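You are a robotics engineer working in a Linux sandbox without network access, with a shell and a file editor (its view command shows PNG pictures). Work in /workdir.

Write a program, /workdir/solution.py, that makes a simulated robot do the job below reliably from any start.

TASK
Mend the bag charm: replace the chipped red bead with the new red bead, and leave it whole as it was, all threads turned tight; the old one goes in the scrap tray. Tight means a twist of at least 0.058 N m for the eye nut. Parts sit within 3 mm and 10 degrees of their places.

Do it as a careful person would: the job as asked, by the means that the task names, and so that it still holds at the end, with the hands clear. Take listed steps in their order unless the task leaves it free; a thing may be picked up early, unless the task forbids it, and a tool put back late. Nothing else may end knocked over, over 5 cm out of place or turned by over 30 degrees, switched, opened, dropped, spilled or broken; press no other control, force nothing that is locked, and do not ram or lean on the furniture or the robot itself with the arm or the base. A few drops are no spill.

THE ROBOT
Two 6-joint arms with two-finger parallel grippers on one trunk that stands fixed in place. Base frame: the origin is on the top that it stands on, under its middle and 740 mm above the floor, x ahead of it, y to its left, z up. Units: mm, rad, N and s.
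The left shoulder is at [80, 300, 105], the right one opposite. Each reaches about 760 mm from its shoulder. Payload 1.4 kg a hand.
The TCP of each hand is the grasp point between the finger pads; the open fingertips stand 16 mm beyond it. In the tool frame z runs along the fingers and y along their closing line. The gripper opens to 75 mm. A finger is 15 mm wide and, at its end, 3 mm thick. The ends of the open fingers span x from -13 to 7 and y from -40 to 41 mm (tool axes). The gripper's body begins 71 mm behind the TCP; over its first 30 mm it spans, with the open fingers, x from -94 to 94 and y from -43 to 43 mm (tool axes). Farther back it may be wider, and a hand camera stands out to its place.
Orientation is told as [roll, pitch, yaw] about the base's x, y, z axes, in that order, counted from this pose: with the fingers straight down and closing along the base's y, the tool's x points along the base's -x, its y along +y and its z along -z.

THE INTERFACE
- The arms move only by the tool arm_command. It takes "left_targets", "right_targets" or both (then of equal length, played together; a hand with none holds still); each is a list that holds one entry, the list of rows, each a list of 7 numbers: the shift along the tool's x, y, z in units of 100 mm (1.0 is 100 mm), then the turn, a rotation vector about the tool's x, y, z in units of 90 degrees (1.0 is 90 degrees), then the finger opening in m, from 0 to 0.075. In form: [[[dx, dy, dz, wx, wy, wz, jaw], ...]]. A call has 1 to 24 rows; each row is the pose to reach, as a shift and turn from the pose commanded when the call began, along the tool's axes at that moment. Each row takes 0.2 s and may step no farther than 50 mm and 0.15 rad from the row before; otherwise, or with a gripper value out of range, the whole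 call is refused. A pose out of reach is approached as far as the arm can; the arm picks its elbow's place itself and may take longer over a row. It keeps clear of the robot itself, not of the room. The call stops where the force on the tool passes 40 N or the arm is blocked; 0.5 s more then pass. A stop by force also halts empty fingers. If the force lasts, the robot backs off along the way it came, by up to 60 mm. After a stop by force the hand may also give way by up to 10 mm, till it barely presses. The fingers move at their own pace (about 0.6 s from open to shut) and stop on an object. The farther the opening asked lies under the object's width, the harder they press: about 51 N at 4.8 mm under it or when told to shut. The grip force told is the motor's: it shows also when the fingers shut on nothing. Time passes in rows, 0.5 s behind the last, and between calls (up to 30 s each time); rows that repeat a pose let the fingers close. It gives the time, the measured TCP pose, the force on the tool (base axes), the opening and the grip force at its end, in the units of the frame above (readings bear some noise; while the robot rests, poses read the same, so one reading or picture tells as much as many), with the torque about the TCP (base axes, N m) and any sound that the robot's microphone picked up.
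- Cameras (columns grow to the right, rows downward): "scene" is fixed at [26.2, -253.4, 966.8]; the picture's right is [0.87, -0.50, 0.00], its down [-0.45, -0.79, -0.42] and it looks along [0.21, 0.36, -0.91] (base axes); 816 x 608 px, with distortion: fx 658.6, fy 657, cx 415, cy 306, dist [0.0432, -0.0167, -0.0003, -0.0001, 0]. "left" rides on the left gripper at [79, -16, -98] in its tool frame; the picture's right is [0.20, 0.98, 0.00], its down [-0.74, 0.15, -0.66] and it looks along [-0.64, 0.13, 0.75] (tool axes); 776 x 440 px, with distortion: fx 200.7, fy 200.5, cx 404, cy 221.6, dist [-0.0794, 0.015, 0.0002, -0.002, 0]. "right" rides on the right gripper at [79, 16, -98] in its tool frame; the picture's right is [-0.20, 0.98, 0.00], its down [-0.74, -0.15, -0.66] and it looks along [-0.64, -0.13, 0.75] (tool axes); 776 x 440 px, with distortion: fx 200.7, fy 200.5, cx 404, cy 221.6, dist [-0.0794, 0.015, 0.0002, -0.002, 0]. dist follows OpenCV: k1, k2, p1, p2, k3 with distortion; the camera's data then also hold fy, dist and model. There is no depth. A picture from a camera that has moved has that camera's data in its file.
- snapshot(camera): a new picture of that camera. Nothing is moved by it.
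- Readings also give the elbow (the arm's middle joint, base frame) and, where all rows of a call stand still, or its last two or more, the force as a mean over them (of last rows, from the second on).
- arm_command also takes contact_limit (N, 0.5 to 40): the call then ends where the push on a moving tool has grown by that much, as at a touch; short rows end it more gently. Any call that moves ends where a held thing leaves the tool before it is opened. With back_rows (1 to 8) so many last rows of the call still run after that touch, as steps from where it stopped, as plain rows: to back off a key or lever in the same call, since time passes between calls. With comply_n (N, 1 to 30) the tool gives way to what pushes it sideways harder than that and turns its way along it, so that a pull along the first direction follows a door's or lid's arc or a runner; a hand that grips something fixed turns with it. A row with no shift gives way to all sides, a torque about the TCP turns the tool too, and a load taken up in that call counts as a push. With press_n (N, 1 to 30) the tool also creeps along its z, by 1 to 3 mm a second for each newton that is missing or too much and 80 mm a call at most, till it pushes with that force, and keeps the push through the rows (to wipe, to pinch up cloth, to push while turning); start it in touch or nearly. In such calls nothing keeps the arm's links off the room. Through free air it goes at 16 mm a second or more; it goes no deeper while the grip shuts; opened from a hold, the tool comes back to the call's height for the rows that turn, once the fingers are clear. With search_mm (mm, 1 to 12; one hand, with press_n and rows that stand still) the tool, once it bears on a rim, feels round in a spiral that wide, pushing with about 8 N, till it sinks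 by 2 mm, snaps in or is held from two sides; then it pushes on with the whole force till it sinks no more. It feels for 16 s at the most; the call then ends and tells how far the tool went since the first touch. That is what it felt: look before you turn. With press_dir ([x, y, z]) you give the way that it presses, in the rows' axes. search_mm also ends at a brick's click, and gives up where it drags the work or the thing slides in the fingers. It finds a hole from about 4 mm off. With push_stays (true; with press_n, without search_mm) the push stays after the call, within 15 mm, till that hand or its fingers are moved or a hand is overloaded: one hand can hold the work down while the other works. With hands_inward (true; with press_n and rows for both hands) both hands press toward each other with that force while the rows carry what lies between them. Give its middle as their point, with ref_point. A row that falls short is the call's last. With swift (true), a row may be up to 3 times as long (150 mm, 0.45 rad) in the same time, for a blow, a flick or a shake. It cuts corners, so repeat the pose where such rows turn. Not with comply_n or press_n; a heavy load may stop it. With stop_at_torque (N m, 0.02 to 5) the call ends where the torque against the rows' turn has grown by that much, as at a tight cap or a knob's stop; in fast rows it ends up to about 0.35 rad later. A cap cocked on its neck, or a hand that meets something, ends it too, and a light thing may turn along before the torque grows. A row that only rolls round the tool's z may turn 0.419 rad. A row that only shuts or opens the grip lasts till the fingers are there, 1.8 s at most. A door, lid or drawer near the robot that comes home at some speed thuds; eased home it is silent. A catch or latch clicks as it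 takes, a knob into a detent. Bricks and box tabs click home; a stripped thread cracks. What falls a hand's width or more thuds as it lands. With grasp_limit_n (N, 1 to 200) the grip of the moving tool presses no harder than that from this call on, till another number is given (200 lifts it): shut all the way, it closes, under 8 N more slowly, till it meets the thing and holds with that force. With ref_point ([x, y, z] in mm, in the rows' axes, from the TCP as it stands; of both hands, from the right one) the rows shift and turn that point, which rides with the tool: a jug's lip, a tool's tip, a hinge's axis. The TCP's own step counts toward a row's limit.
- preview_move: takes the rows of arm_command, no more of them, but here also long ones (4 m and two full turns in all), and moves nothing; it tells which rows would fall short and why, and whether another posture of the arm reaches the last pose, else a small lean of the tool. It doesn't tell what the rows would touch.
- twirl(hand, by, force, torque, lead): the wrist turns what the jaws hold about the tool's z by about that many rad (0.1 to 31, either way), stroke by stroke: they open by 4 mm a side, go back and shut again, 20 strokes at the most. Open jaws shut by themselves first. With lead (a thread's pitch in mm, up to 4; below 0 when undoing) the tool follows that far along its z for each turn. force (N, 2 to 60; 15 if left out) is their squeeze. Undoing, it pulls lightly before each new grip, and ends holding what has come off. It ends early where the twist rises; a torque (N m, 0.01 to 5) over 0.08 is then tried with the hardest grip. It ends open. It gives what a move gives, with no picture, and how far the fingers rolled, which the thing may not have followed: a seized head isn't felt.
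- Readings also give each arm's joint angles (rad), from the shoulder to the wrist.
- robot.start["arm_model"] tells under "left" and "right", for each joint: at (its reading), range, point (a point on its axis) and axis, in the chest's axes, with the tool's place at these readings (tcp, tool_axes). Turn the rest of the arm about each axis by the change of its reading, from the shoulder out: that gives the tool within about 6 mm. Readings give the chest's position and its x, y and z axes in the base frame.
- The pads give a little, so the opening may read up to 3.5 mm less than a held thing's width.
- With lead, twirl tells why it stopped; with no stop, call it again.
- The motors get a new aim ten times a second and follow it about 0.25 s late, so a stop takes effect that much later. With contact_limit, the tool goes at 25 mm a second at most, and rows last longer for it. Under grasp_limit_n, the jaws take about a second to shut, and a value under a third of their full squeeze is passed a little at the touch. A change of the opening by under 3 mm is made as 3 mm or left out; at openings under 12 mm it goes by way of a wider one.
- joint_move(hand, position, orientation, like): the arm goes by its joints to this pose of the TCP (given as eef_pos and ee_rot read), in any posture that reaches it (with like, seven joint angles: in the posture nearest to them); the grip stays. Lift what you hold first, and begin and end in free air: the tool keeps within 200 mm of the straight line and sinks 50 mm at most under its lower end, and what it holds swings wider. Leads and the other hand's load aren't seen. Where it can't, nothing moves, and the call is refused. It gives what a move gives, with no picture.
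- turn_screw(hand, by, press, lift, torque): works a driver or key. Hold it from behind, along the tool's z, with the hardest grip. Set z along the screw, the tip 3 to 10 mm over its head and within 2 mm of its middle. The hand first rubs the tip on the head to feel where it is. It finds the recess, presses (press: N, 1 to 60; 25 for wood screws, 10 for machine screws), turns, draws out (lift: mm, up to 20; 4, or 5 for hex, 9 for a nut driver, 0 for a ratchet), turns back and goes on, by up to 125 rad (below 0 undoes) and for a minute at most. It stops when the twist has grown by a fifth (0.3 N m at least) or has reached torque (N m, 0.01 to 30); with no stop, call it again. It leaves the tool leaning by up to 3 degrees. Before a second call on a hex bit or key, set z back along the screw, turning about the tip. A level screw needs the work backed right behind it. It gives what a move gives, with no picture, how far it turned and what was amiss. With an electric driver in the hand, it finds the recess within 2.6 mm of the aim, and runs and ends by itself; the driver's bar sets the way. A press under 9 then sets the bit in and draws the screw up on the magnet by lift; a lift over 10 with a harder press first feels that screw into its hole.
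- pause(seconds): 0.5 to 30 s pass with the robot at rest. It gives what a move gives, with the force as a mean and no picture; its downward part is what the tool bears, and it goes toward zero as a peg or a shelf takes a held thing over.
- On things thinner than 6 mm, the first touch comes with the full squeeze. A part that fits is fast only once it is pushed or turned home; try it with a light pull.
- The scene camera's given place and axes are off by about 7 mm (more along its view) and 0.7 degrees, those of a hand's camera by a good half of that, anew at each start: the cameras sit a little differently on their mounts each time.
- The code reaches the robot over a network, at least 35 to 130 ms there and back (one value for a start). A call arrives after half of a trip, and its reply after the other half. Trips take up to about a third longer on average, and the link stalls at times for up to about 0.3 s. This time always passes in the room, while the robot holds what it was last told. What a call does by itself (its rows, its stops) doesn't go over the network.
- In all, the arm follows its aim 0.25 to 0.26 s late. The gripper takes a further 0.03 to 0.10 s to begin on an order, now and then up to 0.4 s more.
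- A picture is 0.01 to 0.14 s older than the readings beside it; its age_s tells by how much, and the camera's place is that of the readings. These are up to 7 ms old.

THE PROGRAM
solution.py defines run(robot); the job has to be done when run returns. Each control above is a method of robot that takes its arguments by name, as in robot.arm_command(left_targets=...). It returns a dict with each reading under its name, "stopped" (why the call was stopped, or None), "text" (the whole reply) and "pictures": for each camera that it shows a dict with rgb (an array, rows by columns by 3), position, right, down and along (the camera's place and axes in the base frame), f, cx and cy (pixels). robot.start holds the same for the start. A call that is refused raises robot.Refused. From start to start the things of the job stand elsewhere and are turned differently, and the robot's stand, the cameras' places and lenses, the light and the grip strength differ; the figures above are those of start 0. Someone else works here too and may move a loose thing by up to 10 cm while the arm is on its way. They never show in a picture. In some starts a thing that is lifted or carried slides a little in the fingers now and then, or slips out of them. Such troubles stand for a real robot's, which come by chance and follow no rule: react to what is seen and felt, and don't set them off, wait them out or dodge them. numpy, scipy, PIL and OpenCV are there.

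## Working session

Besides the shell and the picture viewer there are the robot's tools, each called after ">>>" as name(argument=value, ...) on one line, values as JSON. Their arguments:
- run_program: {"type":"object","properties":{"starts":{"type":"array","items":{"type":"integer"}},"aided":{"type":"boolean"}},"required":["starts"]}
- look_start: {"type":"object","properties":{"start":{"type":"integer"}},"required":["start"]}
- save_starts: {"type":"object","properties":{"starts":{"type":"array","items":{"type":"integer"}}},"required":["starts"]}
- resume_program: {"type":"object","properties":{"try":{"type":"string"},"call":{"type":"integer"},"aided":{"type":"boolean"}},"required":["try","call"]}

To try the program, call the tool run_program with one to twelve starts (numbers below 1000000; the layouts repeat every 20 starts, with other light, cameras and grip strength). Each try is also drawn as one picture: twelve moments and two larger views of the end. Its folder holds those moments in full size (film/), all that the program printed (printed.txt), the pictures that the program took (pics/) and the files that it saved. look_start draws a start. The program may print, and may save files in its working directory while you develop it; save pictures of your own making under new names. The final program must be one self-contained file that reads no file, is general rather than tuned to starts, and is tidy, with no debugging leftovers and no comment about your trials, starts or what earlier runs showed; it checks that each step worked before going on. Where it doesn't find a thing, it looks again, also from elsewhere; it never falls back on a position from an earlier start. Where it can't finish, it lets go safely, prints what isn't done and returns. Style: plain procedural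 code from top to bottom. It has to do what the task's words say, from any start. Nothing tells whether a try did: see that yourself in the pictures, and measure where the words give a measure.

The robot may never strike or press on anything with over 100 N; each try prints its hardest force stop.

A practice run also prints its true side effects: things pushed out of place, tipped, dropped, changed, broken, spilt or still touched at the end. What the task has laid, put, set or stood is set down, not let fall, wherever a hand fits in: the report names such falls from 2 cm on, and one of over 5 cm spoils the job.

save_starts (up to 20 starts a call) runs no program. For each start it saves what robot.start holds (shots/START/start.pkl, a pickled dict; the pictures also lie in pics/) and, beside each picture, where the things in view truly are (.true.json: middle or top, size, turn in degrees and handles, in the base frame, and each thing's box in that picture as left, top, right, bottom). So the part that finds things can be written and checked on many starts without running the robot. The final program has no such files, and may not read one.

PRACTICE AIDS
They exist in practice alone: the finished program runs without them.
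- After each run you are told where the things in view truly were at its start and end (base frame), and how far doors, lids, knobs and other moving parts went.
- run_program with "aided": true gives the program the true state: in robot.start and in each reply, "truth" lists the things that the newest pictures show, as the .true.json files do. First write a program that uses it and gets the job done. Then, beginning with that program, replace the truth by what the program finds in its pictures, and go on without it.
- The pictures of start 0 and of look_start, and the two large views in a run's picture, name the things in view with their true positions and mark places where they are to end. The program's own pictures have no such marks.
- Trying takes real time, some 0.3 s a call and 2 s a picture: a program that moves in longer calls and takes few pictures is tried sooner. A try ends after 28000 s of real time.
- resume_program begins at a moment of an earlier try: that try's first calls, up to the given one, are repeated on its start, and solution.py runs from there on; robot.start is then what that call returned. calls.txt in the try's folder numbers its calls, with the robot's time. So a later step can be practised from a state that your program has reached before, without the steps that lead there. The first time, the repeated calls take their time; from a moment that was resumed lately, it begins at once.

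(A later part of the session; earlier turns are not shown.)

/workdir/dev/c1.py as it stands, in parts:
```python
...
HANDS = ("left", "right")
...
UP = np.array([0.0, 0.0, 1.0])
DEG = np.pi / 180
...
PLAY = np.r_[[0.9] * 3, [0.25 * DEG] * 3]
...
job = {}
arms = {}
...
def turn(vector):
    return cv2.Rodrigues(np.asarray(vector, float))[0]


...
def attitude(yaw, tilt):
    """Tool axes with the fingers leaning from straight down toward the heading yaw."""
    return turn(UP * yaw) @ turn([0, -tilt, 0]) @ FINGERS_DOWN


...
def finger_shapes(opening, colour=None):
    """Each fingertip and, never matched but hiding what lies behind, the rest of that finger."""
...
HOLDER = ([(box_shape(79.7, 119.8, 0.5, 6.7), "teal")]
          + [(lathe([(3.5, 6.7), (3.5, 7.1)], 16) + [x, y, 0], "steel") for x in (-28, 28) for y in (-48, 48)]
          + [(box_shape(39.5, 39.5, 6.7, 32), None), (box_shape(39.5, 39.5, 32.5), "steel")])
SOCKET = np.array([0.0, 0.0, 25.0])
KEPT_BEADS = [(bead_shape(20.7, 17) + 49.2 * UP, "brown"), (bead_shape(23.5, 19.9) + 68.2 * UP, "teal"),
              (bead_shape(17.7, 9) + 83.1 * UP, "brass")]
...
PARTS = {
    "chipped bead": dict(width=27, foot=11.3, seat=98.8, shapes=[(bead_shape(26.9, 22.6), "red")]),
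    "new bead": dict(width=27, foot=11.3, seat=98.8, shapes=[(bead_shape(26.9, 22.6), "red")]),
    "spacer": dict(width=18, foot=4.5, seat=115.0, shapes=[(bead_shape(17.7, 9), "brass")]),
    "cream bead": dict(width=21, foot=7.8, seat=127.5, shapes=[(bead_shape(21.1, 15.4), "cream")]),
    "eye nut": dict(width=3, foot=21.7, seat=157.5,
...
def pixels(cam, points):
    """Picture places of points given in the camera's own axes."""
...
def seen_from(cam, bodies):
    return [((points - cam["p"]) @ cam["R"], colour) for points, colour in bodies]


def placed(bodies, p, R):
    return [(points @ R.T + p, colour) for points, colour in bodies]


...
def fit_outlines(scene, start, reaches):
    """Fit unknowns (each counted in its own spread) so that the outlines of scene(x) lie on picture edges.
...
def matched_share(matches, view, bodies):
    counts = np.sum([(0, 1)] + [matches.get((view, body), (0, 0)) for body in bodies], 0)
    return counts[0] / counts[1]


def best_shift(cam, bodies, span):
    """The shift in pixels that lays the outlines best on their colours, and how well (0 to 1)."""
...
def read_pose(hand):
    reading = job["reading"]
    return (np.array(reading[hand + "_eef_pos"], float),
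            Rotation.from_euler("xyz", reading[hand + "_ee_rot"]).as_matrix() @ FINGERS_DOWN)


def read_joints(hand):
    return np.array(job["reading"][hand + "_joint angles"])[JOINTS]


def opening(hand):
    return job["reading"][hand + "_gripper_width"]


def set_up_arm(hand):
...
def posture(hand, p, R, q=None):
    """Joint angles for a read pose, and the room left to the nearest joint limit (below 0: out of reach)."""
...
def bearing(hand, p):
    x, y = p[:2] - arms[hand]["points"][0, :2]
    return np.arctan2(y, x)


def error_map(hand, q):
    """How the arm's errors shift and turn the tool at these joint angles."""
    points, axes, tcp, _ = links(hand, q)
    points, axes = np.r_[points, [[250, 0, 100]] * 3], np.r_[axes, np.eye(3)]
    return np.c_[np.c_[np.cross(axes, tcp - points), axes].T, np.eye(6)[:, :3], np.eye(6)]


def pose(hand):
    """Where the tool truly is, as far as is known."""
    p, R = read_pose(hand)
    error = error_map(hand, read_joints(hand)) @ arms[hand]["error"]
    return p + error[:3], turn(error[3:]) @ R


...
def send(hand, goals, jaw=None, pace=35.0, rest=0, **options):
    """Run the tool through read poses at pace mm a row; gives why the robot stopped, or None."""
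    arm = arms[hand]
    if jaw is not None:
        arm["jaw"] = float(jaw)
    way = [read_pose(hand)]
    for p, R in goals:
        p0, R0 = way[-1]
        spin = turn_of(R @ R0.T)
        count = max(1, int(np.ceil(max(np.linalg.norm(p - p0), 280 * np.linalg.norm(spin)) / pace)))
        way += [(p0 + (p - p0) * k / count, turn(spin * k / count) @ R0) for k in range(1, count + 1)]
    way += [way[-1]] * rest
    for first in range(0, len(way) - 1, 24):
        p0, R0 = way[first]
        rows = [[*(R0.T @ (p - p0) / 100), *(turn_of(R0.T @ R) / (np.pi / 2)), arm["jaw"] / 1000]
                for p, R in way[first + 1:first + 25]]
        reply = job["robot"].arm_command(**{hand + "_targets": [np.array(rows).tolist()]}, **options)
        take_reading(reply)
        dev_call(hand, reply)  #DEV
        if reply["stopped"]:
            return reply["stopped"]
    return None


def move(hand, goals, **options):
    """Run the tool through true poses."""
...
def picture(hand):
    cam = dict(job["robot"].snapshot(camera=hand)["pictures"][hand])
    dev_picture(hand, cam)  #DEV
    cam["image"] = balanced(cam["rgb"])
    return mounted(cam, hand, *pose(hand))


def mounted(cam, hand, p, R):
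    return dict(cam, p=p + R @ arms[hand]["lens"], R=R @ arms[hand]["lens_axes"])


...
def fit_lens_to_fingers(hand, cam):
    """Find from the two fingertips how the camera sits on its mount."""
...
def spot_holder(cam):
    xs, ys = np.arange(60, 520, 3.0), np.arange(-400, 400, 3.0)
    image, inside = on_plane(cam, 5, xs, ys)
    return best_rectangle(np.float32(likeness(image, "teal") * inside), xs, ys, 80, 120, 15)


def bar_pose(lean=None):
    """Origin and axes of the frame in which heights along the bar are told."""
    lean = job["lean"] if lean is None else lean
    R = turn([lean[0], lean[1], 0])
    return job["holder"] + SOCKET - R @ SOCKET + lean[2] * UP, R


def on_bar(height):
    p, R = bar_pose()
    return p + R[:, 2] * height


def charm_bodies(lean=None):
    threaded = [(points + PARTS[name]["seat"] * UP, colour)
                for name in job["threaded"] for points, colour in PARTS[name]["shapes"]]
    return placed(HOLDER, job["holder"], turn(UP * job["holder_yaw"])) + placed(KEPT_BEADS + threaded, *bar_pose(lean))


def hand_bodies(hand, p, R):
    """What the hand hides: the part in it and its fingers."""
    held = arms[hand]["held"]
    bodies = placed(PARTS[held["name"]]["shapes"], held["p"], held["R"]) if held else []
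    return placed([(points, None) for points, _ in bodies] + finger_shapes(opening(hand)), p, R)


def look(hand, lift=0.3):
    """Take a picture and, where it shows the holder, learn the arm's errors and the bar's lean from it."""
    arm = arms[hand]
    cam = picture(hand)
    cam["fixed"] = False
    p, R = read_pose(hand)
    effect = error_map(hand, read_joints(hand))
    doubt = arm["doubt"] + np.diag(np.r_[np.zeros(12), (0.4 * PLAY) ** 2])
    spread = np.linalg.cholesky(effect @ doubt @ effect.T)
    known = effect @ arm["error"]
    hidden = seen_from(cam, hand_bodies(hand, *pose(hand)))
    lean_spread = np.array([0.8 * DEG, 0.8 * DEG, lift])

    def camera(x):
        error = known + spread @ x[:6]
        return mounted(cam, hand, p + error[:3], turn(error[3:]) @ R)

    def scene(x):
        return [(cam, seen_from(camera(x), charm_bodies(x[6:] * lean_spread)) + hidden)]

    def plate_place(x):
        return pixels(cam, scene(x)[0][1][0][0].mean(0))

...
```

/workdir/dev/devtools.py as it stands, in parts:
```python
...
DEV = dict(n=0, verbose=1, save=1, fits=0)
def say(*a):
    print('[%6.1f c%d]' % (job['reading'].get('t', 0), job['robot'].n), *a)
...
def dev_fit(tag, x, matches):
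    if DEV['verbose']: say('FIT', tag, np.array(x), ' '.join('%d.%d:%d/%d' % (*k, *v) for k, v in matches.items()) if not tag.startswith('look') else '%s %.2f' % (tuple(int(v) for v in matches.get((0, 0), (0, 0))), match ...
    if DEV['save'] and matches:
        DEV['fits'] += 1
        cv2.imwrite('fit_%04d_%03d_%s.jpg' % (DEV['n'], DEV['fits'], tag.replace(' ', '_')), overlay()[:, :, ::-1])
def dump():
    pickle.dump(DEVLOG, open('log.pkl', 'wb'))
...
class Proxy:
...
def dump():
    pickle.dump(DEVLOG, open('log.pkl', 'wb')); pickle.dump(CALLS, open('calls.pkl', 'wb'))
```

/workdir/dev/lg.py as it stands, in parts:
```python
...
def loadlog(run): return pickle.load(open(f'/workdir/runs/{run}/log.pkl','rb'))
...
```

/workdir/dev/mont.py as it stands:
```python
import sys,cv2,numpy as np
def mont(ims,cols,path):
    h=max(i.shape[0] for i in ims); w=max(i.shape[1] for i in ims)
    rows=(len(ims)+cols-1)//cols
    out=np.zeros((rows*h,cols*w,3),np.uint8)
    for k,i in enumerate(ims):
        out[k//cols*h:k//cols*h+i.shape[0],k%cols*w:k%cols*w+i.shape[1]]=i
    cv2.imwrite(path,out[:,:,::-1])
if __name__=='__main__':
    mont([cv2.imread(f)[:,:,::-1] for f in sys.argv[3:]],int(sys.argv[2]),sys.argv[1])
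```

View /workdir/start0/pics/000_scene.png

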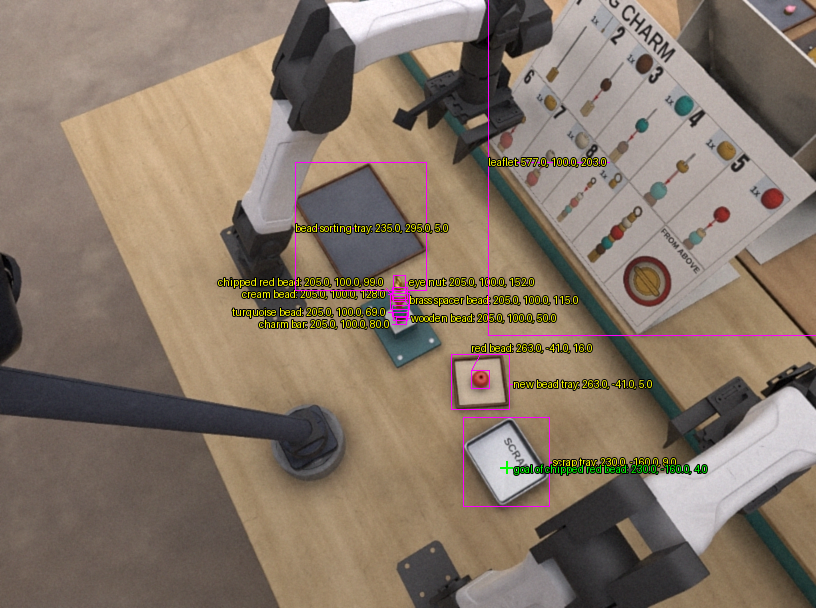

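```bash
cd /workdir/dev; cp c1.py c1_old.py; python3 - <<'E'
import re
s=open('c1.py').read()
a=s.index('def bar_pose(')
s=s[:a]+'''def on_bar(height):
    return job["holder"] + height * UP


def bar_bodies(names):
    return [body for name in names for body in placed(PARTS[name]["shapes"], on_bar(PARTS[name]["seat"]), np.eye(3))]


def blank(bodies):
    """The same bodies, only to hide what lies behind them."""
    return [(points, None) for points, _ in bodies]


def hand_bodies(hand):
    """What the hand hides: the part in it and its fingers."""
    held = arms[hand]["held"]
    bodies = blank(placed(PARTS[held["name"]]["shapes"], held["p"], held["R"])) if held else []
    return placed(bodies + finger_shapes(opening(hand)), *pose(hand))


def look(hand, steady=True):
    """Take a picture and, where it shows the holder, learn the arm's errors from it.

    The beads that stay on the bar help with that, unless the hand may have moved the bar (not steady).
    """
    arm = arms[hand]
    cam = dict(picture(hand), fixed=False)
    p, R = read_pose(hand)
    effect = error_map(hand, read_joints(hand))
    doubt = arm["doubt"] + np.diag(np.r_[np.zeros(12), (0.4 * PLAY) ** 2])
    spread = np.linalg.cholesky(effect @ doubt @ effect.T)
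    known = effect @ arm["error"]
    marks = placed(HOLDER + (KEPT_BEADS if steady else blank(KEPT_BEADS)), job["holder"], turn(UP * job["holder_yaw"]))
    marks += blank(bar_bodies(job["threaded"]))
    hidden = seen_from(cam, hand_bodies(hand))

    def camera(x):
        error = known + spread @ x
        return mounted(cam, hand, p + error[:3], turn(error[3:]) @ R)

    def scene(x):
        return [(cam, seen_from(camera(x), marks) + hidden)]

    def plate_place(x):
        return pixels(cam, scene(x)[0][1][0][0].mean(0))

    x = np.zeros(6)
    if scene(x)[0][1][0][0][:, 2].min() < 20:
        return cam
    slope = np.stack([plate_place(0.01 * e) - plate_place(x) for e in np.eye(6)], 1) / 0.01
    span = int(np.clip(3 * np.linalg.norm(slope), 5, 60))
    if span > 8:
        bodies = [(points, colour if colour == "teal" else None) for points, colour in scene(x)[0][1]]
        x += np.linalg.pinv(slope) @ best_shift(cam, bodies, span)[0]
    x, cover, matches = fit_outlines(scene, x, [8, 5, 3, 2, 1.5, 1.5] if span > 8 else [4, 2.5, 1.5, 1.5])
    dev_fit("look " + hand, x, matches)  #DEV
    details = matched_share(matches, 0, range(1, len(HOLDER) + len(KEPT_BEADS)))
    if matches.get((0, 0), (0, 0))[0] < 40 or matched_share(matches, 0, [0]) < 0.6 or details < 0.35:
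        return cam
    gain = doubt @ effect.T @ np.linalg.inv(spread).T
    arm["error"] = arm["error"] + gain @ x
    arm["doubt"] = doubt - gain @ (np.eye(6) - cover) @ gain.T
    return dict(camera(x), fixed=True)
'''
s=s.replace('''SOCKET = np.array([0.0, 0.0, 25.0])\n''','')
s=s.replace('''        if reply["stopped"]:
            return reply["stopped"]
''','''        if reply["stopped"] or "out of reach" in reply["text"]:
            return reply["stopped"] or "out of reach"
''')
open('c1.py','w').write(s)
E
cat > s1.py <<'E'
def grip_pose(point,R,G): return point-R@G,R
def run(robot):
  try:
    t0=time.time()
    job.update(robot=Proxy(robot),reading=robot.start,threaded=['chipped bead','spacer','cream bead','eye nut'])
    DEV['save']=0
    for h in HANDS: set_up_arm(h)
    for h,s in zip(HANDS,(1,-1)):
        p,R=pose(h)
        say(move(h,[(p+[-40,0,30],attitude(0,10*DEG)),(np.array([265,s*270,170.]),attitude(-s*35*DEG,14*DEG))],rest=1))
        cam=picture(h); say('lens',fit_lens_to_fingers(h,cam))
        if 'holder' not in job:
            c,yaw,sc=spot_holder(mounted(cam,h,*pose(h))); say('holder',c,np.degrees(yaw),sc)
            job['holder'],job['holder_yaw']=c,yaw
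        say(look(h)['fixed'])
    job['robot'].snapshot(camera='scene')
    h='left'; C=job['holder']; b=bearing(h,C); T=28*DEG; G=np.array([1,0,12.5])
    say(move(h,[(pose(h)[0]*[1,1,0]+[0,0,195],attitude(b,T)),grip_pose(C+187*UP,attitude(b,T),G)],jaw=35)); look(h)
    for seq in ((25,50),(70,),(45,20,-5,-30,-50),(-70,),(-45,-20,0)):
        st=move(h,[grip_pose(C+(187 if abs(seq[-1])<60 else 180)*UP,attitude(b+a*DEG,T),G) for a in seq]); c=look(h)
        say(seq[-1],st,c['fixed'],'room',np.degrees(posture(h,*read_pose(h),read_joints(h))[1]).round(1),job['reading']['left_ft_force'])
    say('err',np.degrees(arms[h]['error'][:9]),arms[h]['error'][9:15],'real',time.time()-t0, time.time()%10000)
  finally:
    dump()
E
cat c1.py devtools.py s1.py > ../solution.py
```

```text
(no output)
```

>>> run_program(starts=[0,1,2,4,5,7])

```text
start 0: the program ran to its end; ended at 20 s after 19 calls; force stops 0; side effects: none; picture: runs/017_start0/film.png
truly, at the start (base frame, mm): wooden bead middle [205.0, 100.0, 50.0], turned -90.0 degrees; turquoise bead middle [205.0, 100.0, 69.0], turned -90.0 degrees; red bead middle [263.0, -41.0, 16.0], turned -116.0 degrees; brass spacer bead middle [205.0, 100.0, 115.0], turned -90.0 degrees; cream bead middle [205.0, 100.0, 128.0], turned -90.0 degrees; eye nut middle [205.0, 100.0, 152.0], turned -90.0 degrees; chipped red bead middle [205.0, 100.0, 99.0], turned -90.0 degrees; charm scrap top [230.0, -160.0, 4.0], turned -90.0 degrees; bead sorting tray middle [235.0, 295.0, 5.0], turned -90.0 degrees; scrap tray middle [230.0, -160.0, 9.0], turned -90.0 degrees; leaflet middle [577.0, 100.0, 203.0], turned -90.0 degrees; charm bar middle [205.0, 100.0, 80.0], turned -90.0 degrees; new bead tray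 middle [263.0, -41.0, 5.0], turned -116.0 degrees
truly, at the end (base frame, mm): wooden bead middle [205.0, 100.0, 50.0], turned -90.0 degrees; turquoise bead middle [205.0, 100.0, 69.0], turned -90.0 degrees; brass spacer bead middle [205.0, 100.0, 83.0], turned -90.0 degrees; red bead middle [263.0, -41.0, 16.0], turned -116.0 degrees; brass spacer bead middle [205.0, 100.0, 115.0], turned -90.0 degrees; cream bead middle [205.0, 100.0, 128.0], turned -90.0 degrees; eye nut middle [205.0, 100.0, 152.0], turned -90.0 degrees; chipped red bead middle [205.0, 100.0, 99.0], turned -90.0 degrees; charm scrap top [230.0, -160.0, 4.0], turned -90.0 degrees; charm bar middle [205.0, 100.0, 80.0], turned -90.0 degrees; scrap tray middle [230.0, -160.0, 9.0], turned -90.0 degrees; new bead tray middle [263.0, -41.0, 5.0], turned -116.0 degrees; bead sorting tray middle [235.0, 295.0, 5.0], turned -90.0 degrees; leaflet middle [577.0, 100.0, 203.0], turned -90.0 degrees
[   2.2 c1] None
[   2.2 c2] FIT fingers [-1.08 -3.06 -1.16] 0.0:31/31 0.1:37/38
[   2.2 c2] lens True
[   2.2 c2] holder [210.  89.   0.] 2.0 0.6095183
[   2.2 c3] FIT look left [-0.1  -0.29 -0.06  0.65  0.2   0.6 ] (135, 137) 0.85
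[   2.2 c3] True
[   4.8 c4] None
[   4.8 c5] FIT fingers [1.7  0.2  2.83] 0.0:36/37 0.1:28/29
[   4.8 c5] lens True
[   4.8 c6] FIT look right [ 0.83 -0.21  0.2   0.45 -0.91  1.17] (121, 124) 0.89
[   4.8 c6] True
[   7.7 c8] None
[   7.7 c9] FIT look left [ 1.2   0.05 -0.73  1.19 -0.42  0.03] (90, 90) 0.79
[  10.1 c11] FIT look left [-0.32 -0.71 -0.43  0.99 -0.16 -0.13] (99, 100) 0.86
[  10.1 c11] 50 None True room 11.8 [-0.1, 2.3, -4.6]
[  11.4 c13] FIT look left [ 0.18 -1.32  0.56  0.42  0.79  0.04] (100, 101) 0.86
[  11.4 c13] 70 None True room 4.4 [0.2, 2.2, -3.1]
[  15.9 c15] FIT look left [ 0.58  0.34  0.24  0.43 -0.2  -0.6 ] (81, 81) 0.82
[  15.9 c15] -50 None True room 10.4 [-4.2, 1.2, -4.3]
[  17.2 c17] FIT look left [ 0.94  0.13  0.63  0.21 -0.26 -0.22] (83, 83) 0.76
[  17.2 c17] -70 None True room 2.0 [-1.7, -1.0, -1.6]
[  20.1 c19] FIT look left [ 0.01  0.86  0.09  0.07 -0.15  0.66] (86, 87) 0.80
[  20.1 c19] 0 None True room 22.3 [2.4, -0.2, 1.9]
[  20.1 c19] err [-0.91  0.82 -0.05  1.74  1.17 -0.23  0.06 -1.17  0.9 ] [  8.9  -12.78   1.64   0.02   0.74   0.07] real 18.20405077934265 4032.5768308639526

start 1: the program ran to its end; ended at 22 s after 19 calls; force stops 0; side effects: none; picture: runs/017_start1/film.png
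truly, at the start (base frame, mm): wooden bead middle [255.0, 50.0, 50.0], turned -90.0 degrees; turquoise bead middle [255.0, 50.0, 69.0], turned -90.0 degrees; brass spacer bead middle [255.0, 50.0, 83.0], turned -90.0 degrees; red bead middle [304.0, -63.0, 16.0], turned -71.0 degrees; brass spacer bead middle [255.0, 50.0, 115.0], turned -90.0 degrees; cream bead middle [255.0, 50.0, 128.0], turned -90.0 degrees; eye nut middle [255.0, 50.0, 152.0], turned -90.0 degrees; chipped red bead middle [255.0, 50.0, 99.0], turned -90.0 degrees; charm scrap top [280.0, -210.0, 4.0], turned -90.0 degrees; bead sorting tray middle [285.0, 245.0, 5.0], turned -90.0 degrees; scrap tray middle [280.0, -210.0, 9.0], turned -90.0 degrees; new bead tray middle [304.0, -63.0, 5.0], turned -71.0 degrees; charm bar middle [255.0, 50.0, 80.0], turned -90.0 degrees; leaflet middle [618.0, 51.0, 203.0], turned -90.0 degrees
truly, at the end (base frame, mm): wooden bead middle [255.0, 50.0, 50.0], turned -90.0 degrees; turquoise bead middle [255.0, 50.0, 69.0], turned -90.0 degrees; brass spacer bead middle [255.0, 50.0, 83.0], turned -90.0 degrees; red bead middle [304.0, -63.0, 16.0], turned -71.0 degrees; brass spacer bead middle [255.0, 50.0, 115.0], turned -90.0 degrees; cream bead middle [255.0, 50.0, 128.0], turned -90.0 degrees; eye nut middle [255.0, 50.0, 152.0], turned -90.0 degrees; chipped red bead middle [255.0, 50.0, 99.0], turned -90.0 degrees; charm scrap top [280.0, -210.0, 4.0], turned -90.0 degrees; charm bar middle [255.0, 50.0, 80.0], turned -90.0 degrees; scrap tray middle [280.0, -210.0, 9.0], turned -90.0 degrees; new bead tray middle [304.0, -63.0, 5.0], turned -71.0 degrees; bead sorting tray middle [285.0, 245.0, 5.0], turned -90.0 degrees; leaflet middle [618.0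, 51.0, 203.0], turned -90.0 degrees
[   2.2 c1] None
[   2.2 c2] FIT fingers [-0.32 -4.55 -1.32] 0.0:31/31 0.1:36/38
[   2.2 c2] lens True
[   2.2 c2] holder [264.  50.   0.] 2.0 0.7149208
[   2.2 c3] FIT look left [-0.02  0.11  0.07 -0.07 -0.36 -0.16] (134, 137) 0.91
[   2.2 c3] True
[   5.0 c4] None
[   5.0 c5] FIT fingers [ 0.14 -0.04 -3.84] 0.0:38/39 0.1:32/32
[   5.0 c5] lens True
[   5.0 c6] FIT look right [ 0.85 -0.16 -0.11 -0.06  0.84  0.45] (124, 126) 0.86
[   5.0 c6] True
[   8.2 c8] None
[   8.2 c9] FIT look left [ 1.79 -0.28 -1.79  1.05 -0.43  0.06] (83, 84) 0.80
[  10.6 c11] FIT look left [-0.36 -0.62  0.53  0.94 -0.48 -0.18] (70, 90) 0.90
[  10.6 c11] 50 None True room 13.1 [1.8, -1.9, 1.1]
[  12.1 c13] FIT look left [ 0.25 -1.29  0.45  1.58 -0.22 -0.49] (73, 93) 0.81
[  12.1 c13] 70 None True room 3.7 [0.1, 4.1, -3.6]
[  16.7 c15] FIT look left [ 0.03 -0.15 -1.18 -0.22  1.23  0.11] (75, 76) 0.84
[  16.7 c15] -50 None True room 12.2 [-2.8, 1.7, -3.0]
[  18.1 c17] FIT look left [ 0.72 -0.27 -0.68  0.01  1.68 -0.55] (79, 80) 0.76
[  18.1 c17] -70 None True room 1.5 [-3.5, 1.3, -2.1]
[  21.4 c19] FIT look left [ 0.35  0.61 -0.28 -0.63 -0.44  0.27] (79, 80) 0.82
[  21.4 c19] 0 None True room 25.4 [0.2, 2.8, -3.2]
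[  21.4 c19] err [-1.2   0.97  0.15  0.08 -0.66 -2.85  0.13 -1.6   1.1 ] [ 5.82 -2.51  3.42  0.31  0.52 -0.27] real 19.669018745422363 4020.5655834674835

start 2: the program ran to its end; ended at 20 s after 19 calls; force stops 0; side effects: none; picture: runs/017_start2/film.png
truly, at the start (base frame, mm): wooden bead middle [255.0, 50.0, 50.0], turned -90.0 degrees; turquoise bead middle [255.0, 50.0, 69.0], turned -90.0 degrees; brass spacer bead middle [255.0, 50.0, 83.0], turned -90.0 degrees; red bead middle [276.0, -85.0, 16.0], turned -112.0 degrees; brass spacer bead middle [255.0, 50.0, 115.0], turned -90.0 degrees; cream bead middle [255.0, 50.0, 128.0], turned -90.0 degrees; eye nut middle [255.0, 50.0, 152.0], turned -90.0 degrees; chipped red bead middle [255.0, 50.0, 99.0], turned -90.0 degrees; charm scrap top [280.0, -210.0, 4.0], turned -90.0 degrees; bead sorting tray middle [285.0, 245.0, 5.0], turned -90.0 degrees; scrap tray middle [280.0, -210.0, 9.0], turned -90.0 degrees; new bead tray middle [276.0, -85.0, 5.0], turned -112.0 degrees; charm bar middle [255.0, 50.0, 80.0], turned -90.0 degrees; leaflet middle [627.0, 50.0, 203.0], turned -90.0 degrees
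truly, at the end (base frame, mm): wooden bead middle [255.0, 50.0, 50.0], turned -90.0 degrees; turquoise bead middle [255.0, 50.0, 69.0], turned -90.0 degrees; brass spacer bead middle [255.0, 50.0, 83.0], turned -90.0 degrees; red bead middle [276.0, -85.0, 16.0], turned -112.0 degrees; brass spacer bead middle [255.0, 50.0, 115.0], turned -90.0 degrees; cream bead middle [255.0, 50.0, 128.0], turned -90.0 degrees; eye nut middle [255.0, 50.0, 152.0], turned -90.0 degrees; chipped red bead middle [255.0, 50.0, 99.0], turned -90.0 degrees; charm scrap top [280.0, -210.0, 4.0], turned -90.0 degrees; charm bar middle [255.0, 50.0, 80.0], turned -90.0 degrees; scrap tray middle [280.0, -210.0, 9.0], turned -90.0 degrees; new bead tray middle [276.0, -85.0, 5.0], turned -112.0 degrees; bead sorting tray middle [285.0, 245.0, 5.0], turned -90.0 degrees; leaflet middle [627.0, 50.0, 203.0], turned -90.0 degrees
[   2.2 c1] None
[   2.2 c2] FIT fingers [ 3.1  -4.02  4.2 ] 0.0:26/26 0.1:34/36
[   2.2 c2] lens True
[   2.2 c2] holder [240.  71.   0.] 2.0 0.6432467
[   2.2 c3] FIT look left [-1.25  1.14  0.32 -1.29 -1.46  1.01] (136, 138) 0.90
[   2.2 c3] True
[   4.7 c4] None
[   4.7 c5] FIT fingers [ 0.28  1.86 10.62] 0.0:33/35 0.1:26/26
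[   4.7 c5] lens True
[   4.7 c6] FIT look right [-0.23  0.96  0.04 -1.15 -0.47  0.56] (123, 126) 0.87
[   4.7 c6] True
[   7.7 c8] None
[   7.7 c9] FIT look left [-0.01 -1.12 -1.67  0.17 -0.18  0.04] (96, 97) 0.79
[  10.1 c11] FIT look left [-0.43 -1.78 -0.04  0.35 -1.28 -0.87] (102, 104) 0.86
[  10.1 c11] 50 None True room 11.6 [-2.1, 4.5, -4.0]
[  11.3 c13] FIT look left [ 0.7  -0.93  0.33  0.48 -0.73  0.08] (101, 102) 0.86
[  11.3 c13] 70 None True room 2.3 [-1.4, 4.6, -4.0]
[  15.8 c15] FIT look left [ 0.26  0.54 -0.19  0.58  0.73 -0.87] (85, 86) 0.80
[  15.8 c15] -50 None True room 8.4 [-1.9, 1.8, -2.7]
[  17.1 c17] FIT look left [ 0.93 -0.02  0.11  0.66  0.71 -0.43] (84, 84) 0.74
[  17.1 c17] -70 None True room 0.3 [-2.2, 0.9, -2.3]
[  20.0 c19] FIT look left [ 0.69  0.61 -0.3  -0.42  0.07  0.22] (90, 90) 0.81
[  20.0 c19] 0 None True room 23.3 [2.6, -1.4, 2.0]
[  20.0 c19] err [-0.79  0.8  -0.1  -2.15 -1.02  2.28  0.01 -1.23  1.07] [-26.85  23.56   3.27   0.6    0.53  -0.27] real 19.553152084350586 4020.2231986522675

start 4: the program ran to its end; ended at 21 s after 19 calls; force stops 0; side effects: none; picture: runs/017_start4/film.png
truly, at the start (base frame, mm): wooden bead middle [255.0, 50.0, 50.0], turned -90.0 degrees; turquoise bead middle [255.0, 50.0, 69.0], turned -90.0 degrees; brass spacer bead middle [255.0, 50.0, 83.0], turned -90.0 degrees; red bead middle [292.0, -76.0, 16.0], turned -83.0 degrees; brass spacer bead middle [255.0, 50.0, 115.0], turned -90.0 degrees; cream bead middle [255.0, 50.0, 128.0], turned -90.0 degrees; eye nut middle [255.0, 50.0, 152.0], turned -90.0 degrees; chipped red bead middle [255.0, 50.0, 99.0], turned -90.0 degrees; charm scrap top [280.0, -210.0, 4.0], turned -90.0 degrees; bead sorting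 tray middle [285.0, 245.0, 5.0], turned -90.0 degrees; scrap tray middle [280.0, -210.0, 9.0], turned -90.0 degrees; new bead tray middle [292.0, -76.0, 5.0], turned -83.0 degrees; leaflet middle [616.0, 120.0, 203.0], turned -90.0 degrees; charm bar middle [255.0, 50.0, 80.0], turned -90.0 degrees
truly, at the end (base frame, mm): wooden bead middle [255.0, 50.0, 50.0], turned -90.0 degrees; turquoise bead middle [255.0, 50.0, 69.0], turned -90.0 degrees; brass spacer bead middle [255.0, 50.0, 83.0], turned -90.0 degrees; red bead middle [292.0, -76.0, 16.0], turned -83.0 degrees; brass spacer bead middle [255.0, 50.0, 115.0], turned -90.0 degrees; cream bead middle [255.0, 50.0, 128.0], turned -90.0 degrees; eye nut middle [255.0, 50.0, 152.0], turned -90.0 degrees; chipped red bead middle [255.0, 50.0, 99.0], turned -90.0 degrees; charm scrap top [280.0, -210.0, 4.0], turned -90.0 degrees; charm bar middle [255.0, 50.0, 80.0], turned -90.0 degrees; scrap tray middle [280.0, -210.0, 9.0], turned -90.0 degrees; new bead tray middle [292.0, -76.0, 5.0], turned -83.0 degrees; bead sorting tray middle [285.0, 245.0, 5.0], turned -90.0 degrees; leaflet middle [616.0, 120.0, 203.0], turned -90.0 degrees
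[   2.2 c1] None
[   2.2 c2] FIT fingers [-2.71 -3.03 -6.42] 0.0:36/36 0.1:39/39
[   2.2 c2] lens True
[   2.2 c2] holder [249.  71.   0.] -6.000000000000001 0.65817136
[   2.2 c3] FIT look left [ 0.59  1.14 -0.12 -1.45  1.39 -0.57] (136, 138) 0.89
[   2.2 c3] True
[   5.1 c4] None
[   5.1 c5] FIT fingers [ 0.29  5.61 -8.17] 0.0:35/41 0.1:35/35
[   5.1 c5] lens True
[   5.1 c6] FIT look right [-2.05  1.02 -0.01 -0.83 -0.64 -1.55] (121, 126) 0.87
[   5.1 c6] True
[   8.3 c8] None
[   8.3 c9] FIT look left [-2.89  2.73 -0.16  1.17  0.14 -0.06] (127, 128) 0.86
[  10.7 c11] FIT look left [-1.15 -0.67  0.7   0.86  0.49  0.32] (88, 92) 0.85
[  10.7 c11] 50 None True room 10.5 [-1.0, 4.1, -4.1]
[  12.1 c13] FIT look left [ 0.12 -0.97  0.56 -0.    0.51 -0.28] (71, 86) 0.80
[  12.1 c13] 70 None True room 0.7 [-1.0, 3.5, -1.3]
[  16.7 c15] FIT look left [-0.72  0.39  0.34  0.35 -1.16  0.29] (74, 75) 0.83
[  16.7 c15] -50 None True room 18.7 [-4.1, 2.8, -3.8]
[  18.3 c17] FIT look left [ 0.87  0.68  0.19  0.46 -0.68 -0.25] (72, 72) 0.74
[  18.3 c17] -70 None True room 10.3 [-4.9, 3.4, -4.9]
[  21.3 c19] FIT look left [-0.05  0.54 -0.3   0.35  0.38 -0.25] (82, 84) 0.82
[  21.3 c19] 0 None True room 26.7 [0.6, -2.1, 3.1]
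[  21.3 c19] err [ 1.72  0.3   0.98  1.9  -2.9   3.29  0.55 -0.86 -2.59] [14.03 37.16  2.49 -0.05  0.48 -0.24] real 19.698334455490112 4033.20955991745

start 5: the program ran to its end; ended at 20 s after 19 calls; force stops 0; side effects: none; picture: runs/017_start5/film.png
truly, at the start (base frame, mm): wooden bead middle [255.0, 150.0, 50.0], turned -90.0 degrees; turquoise bead middle [255.0, 150.0, 69.0], turned -90.0 degrees; brass spacer bead middle [255.0, 150.0, 83.0], turned -90.0 degrees; red bead middle [301.0, 12.0, 16.0], turned -66.0 degrees; brass spacer bead middle [255.0, 150.0, 115.0], turned -90.0 degrees; cream bead middle [255.0, 150.0, 128.0], turned -90.0 degrees; eye nut middle [255.0, 150.0, 152.0], turned -90.0 degrees; chipped red bead middle [255.0, 150.0, 99.0], turned -90.0 degrees; bead sorting tray middle [285.0, 345.0, 5.0], turned -90.0 degrees; charm bar middle [255.0, 150.0, 80.0], turned -90.0 degrees; scrap tray middle [280.0, -110.0, 9.0], turned -90.0 degrees; leaflet middle [615.0, 172.0, 203.0], turned -90.0 degrees; new bead tray middle [301.0, 12.0, 5.0], turned -66.0 degrees
truly, at the end (base frame, mm): wooden bead middle [255.0, 150.0, 50.0], turned -90.0 degrees; turquoise bead middle [255.0, 150.0, 69.0], turned -90.0 degrees; brass spacer bead middle [255.0, 150.0, 83.0], turned -90.0 degrees; red bead middle [301.0, 12.0, 16.0], turned -66.0 degrees; brass spacer bead middle [255.0, 150.0, 115.0], turned -90.0 degrees; cream bead middle [255.0, 150.0, 128.0], turned -90.0 degrees; eye nut middle [255.0, 150.0, 152.0], turned -90.0 degrees; chipped red bead middle [255.0, 150.0, 99.0], turned -90.0 degrees; charm scrap top [280.0, -110.0, 4.0], turned -90.0 degrees; charm bar middle [255.0, 150.0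, 80.0], turned -90.0 degrees; scrap tray middle [280.0, -110.0, 9.0], turned -90.0 degrees; new bead tray middle [301.0, 12.0, 5.0], turned -66.0 degrees; bead sorting tray middle [285.0, 345.0, 5.0], turned -90.0 degrees; leaflet middle [615.0, 172.0, 203.0], turned -90.0 degrees
[   2.2 c1] None
[   2.2 c2] FIT fingers [-1.08 -0.69  7.22] 0.0:25/27 0.1:33/35
[   2.2 c2] lens True
[   2.2 c2] holder [246. 161.   0.] -2.0 0.7297346
[   2.2 c3] FIT look left [-0.37  0.5   0.24 -0.94 -0.97 -0.18] (132, 135) 0.89
[   2.2 c3] True
[   4.8 c4] None
[   4.8 c5] FIT fingers [-2.83  0.62 -8.91] 0.0:40/41 0.1:31/32
[   4.8 c5] lens True
[   4.8 c6] FIT look right [-1.21  0.69  0.33  0.06 -1.09 -1.05] (119, 123) 0.85
[   4.8 c6] True
[   6.9 c8] None
[   6.9 c9] FIT look left [-1.83 -0.39 -0.45  0.38  0.82 -0.36] (125, 130) 0.84
[   9.2 c11] FIT look left [-0.57 -1.61  1.08  0.51  0.57 -0.14] (104, 104) 0.86
[   9.2 c11] 50 None True room 8.7 [0.3, 1.0, -1.9]
[  10.5 c13] FIT look left [ 0.15 -1.27  1.09 -0.11 -0.01  0.25] (96, 97) 0.80
[  10.5 c13] 70 None True room 0.5 [-0.4, 2.0, -1.8]
[  15.1 c15] FIT look left [-0.77  0.64 -0.51  0.69 -1.51 -0.24] (92, 94) 0.81
[  15.1 c15] -50 None True room 9.2 [-3.7, -0.5, -4.6]
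[  16.6 c17] FIT look left [-0.24  0.59  0.3   0.6  -1.02 -0.19] (88, 89) 0.76
[  16.6 c17] -70 None True room 0.4 [-4.4, 0.1, -3.9]
[  19.5 c19] FIT look left [-0.17  0.81 -0.34 -0.23  0.79 -0.65] (111, 111) 0.85
[  19.5 c19] 0 None True room 19.7 [1.7, -0.7, 2.9]
[  19.5 c19] err [ 0.53  0.55 -0.64 -2.56 -1.9   0.74  0.7  -0.27 -0.32] [-21.88  19.93  -1.02  -0.15   0.7   -0.28] real 19.561809539794922 4021.4773139953613

start 7: the program ran to its end; ended at 20 s after 19 calls; force stops 0; side effects: none; picture: runs/017_start7/film.png
truly, at the start (base frame, mm): wooden bead middle [255.0, 100.0, 50.0], turned -90.0 degrees; turquoise bead middle [255.0, 100.0, 69.0], turned -90.0 degrees; brass spacer bead middle [255.0, 100.0, 83.0], turned -90.0 degrees; red bead middle [330.0, -32.0, 16.0], turned -88.0 degrees; brass spacer bead middle [255.0, 100.0, 115.0], turned -90.0 degrees; cream bead middle [255.0, 100.0, 128.0], turned -90.0 degrees; eye nut middle [255.0, 100.0, 152.0], turned -90.0 degrees; chipped red bead middle [255.0, 100.0, 99.0], turned -90.0 degrees; charm scrap top [151.0, 65.0, 4.0], turned 173.0 degrees; bead sorting tray middle [285.0, 295.0, 5.0], turned -90.0 degrees; charm bar middle [255.0, 100.0, 80.0], turned -90.0 degrees; new bead tray middle [330.0, -32.0, 5.0], turned -88.0 degrees; leaflet middle [627.0, 100.0, 203.0], turned -90.0 degrees; scrap tray middle [151.0, 65.0, 9.0], turned 173.0 degrees
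truly, at the end (base frame, mm): wooden bead middle [255.0, 100.0, 50.0], turned -90.0 degrees; turquoise bead middle [255.0, 100.0, 69.0], turned -90.0 degrees; brass spacer bead middle [255.0, 100.0, 83.0], turned -90.0 degrees; red bead middle [330.0, -32.0, 16.0], turned -88.0 degrees; brass spacer bead middle [255.0, 100.0, 115.0], turned -90.0 degrees; cream bead middle [255.0, 100.0, 128.0], turned -90.0 degrees; eye nut middle [255.0, 100.0, 152.0], turned -90.0 degrees; chipped red bead middle [255.0, 100.0, 99.0], turned -90.0 degrees; charm scrap top [151.0, 65.0, 4.0], turned 173.0 degrees; charm bar middle [255.0, 100.0, 80.0], turned -90.0 degrees; scrap tray middle [151.0, 65.0, 9.0], turned 173.0 degrees; new bead tray middle [330.0, -32.0, 5.0], turned -88.0 degrees; bead sorting tray middle [285.0, 295.0, 5.0], turned -90.0 degrees; leaflet middle [627.0, 100.0, 203.0], turned -90.0 degrees
[   2.2 c1] None
[   2.2 c2] FIT fingers [2.34 0.01 0.08] 0.0:29/29 0.1:38/38
[   2.2 c2] lens True
[   2.2 c2] holder [243. 113.   0.] 2.0 0.64141476
[   2.2 c3] FIT look left [-0.97  0.6   0.4  -1.05 -1.93  0.3 ] (137, 138) 0.94
[   2.2 c3] True
[   4.8 c4] None
[   4.8 c5] FIT fingers [ 0.09 -2.54  5.94] 0.0:34/35 0.1:27/27
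[   4.8 c5] lens True
[   4.8 c6] FIT look right [-0.09  0.66  0.18  0.19 -0.44  0.35] (109, 124) 0.73
[   4.8 c6] True
[   7.3 c8] None
[   7.3 c9] FIT look left [ 0.28 -1.3  -1.63  0.27  0.32  0.02] (101, 103) 0.82
[   9.6 c11] FIT look left [-1.04 -1.41  0.56  1.63  0.65 -0.98] (96, 105) 0.87
[   9.6 c11] 50 None True room 10.1 [-2.1, 3.2, -3.5]
[  11.0 c13] FIT look left [ 0.48 -0.97  0.56  1.2   0.7   0.06] (80, 98) 0.82
[  11.0 c13] 70 None True room 2.3 [0.3, -1.3, 1.6]
[  15.5 c15] FIT look left [ 0.32 -0.11 -0.21 -0.41  0.33  0.06] (74, 82) 0.82
[  15.5 c15] -50 None True room 7.0 [-5.3, 1.7, -4.5]
[  16.8 c16] TEXT ['left hand out of reach, approached as far as the arm can: row 3 (row 3: joint 4 at its end (1 is at the shoulder); short by 1.0 mm and 0.105 rad)']
[  16.8 c17] FIT look left [ 0.75  0.32  0.12 -0.13  0.51 -0.31] (76, 83) 0.86
[  16.8 c17] -70 out of reach True room 0.3 [-1.2, -0.1, -1.0]
[  19.5 c19] FIT look left [-0.03  0.81 -0.65 -0.71 -0.14  0.25] (91, 91) 0.82
[  19.5 c19] 0 None True room 20.9 [-1.5, 3.5, -3.9]
[  19.5 c19] err [-1.16  0.63 -0.37 -3.63 -2.05 -1.13  0.35 -1.07  1.61] [-28.7   14.61   2.63  -0.02   0.7   -0.58] real 19.084754467010498 4020.3428587913513
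```

```bash
cd /workdir/dev; cat > v1.py <<'E'
from lg import *
ims=[]
for s in (0,2,5,7):
    L=loadlog('017_start%d'%s)
    for e in (L[1],L[3]):
        ims.append(np.ascontiguousarray(cv2.imdecode(e['png'],1)[::-1,::-1]))
mont(ims,2,'/tmp/a.png')
E
python3 v1.py; ls ../runs/017_start0 ../runs/017_start0/pics
```

```text
../runs/017_start0:
calls.pkl
calls.txt
film
film.png
log.pkl
pics
printed.txt
solution.py

../runs/017_start0/pics:
000_left.json
000_left.png
000_right.json
000_right.png
000_scene.json
000_scene.png
002_left.json
002_left.png
003_left.json
003_left.png
005_right.json
005_right.png
006_right.json
006_right.png
007_scene.json
007_scene.png
009_left.json
009_left.png
011_left.json
011_left.png
014_left.json
014_left.png
017_left.json
017_left.png
019_left.json
019_left.png
021_left.json
021_left.png
```

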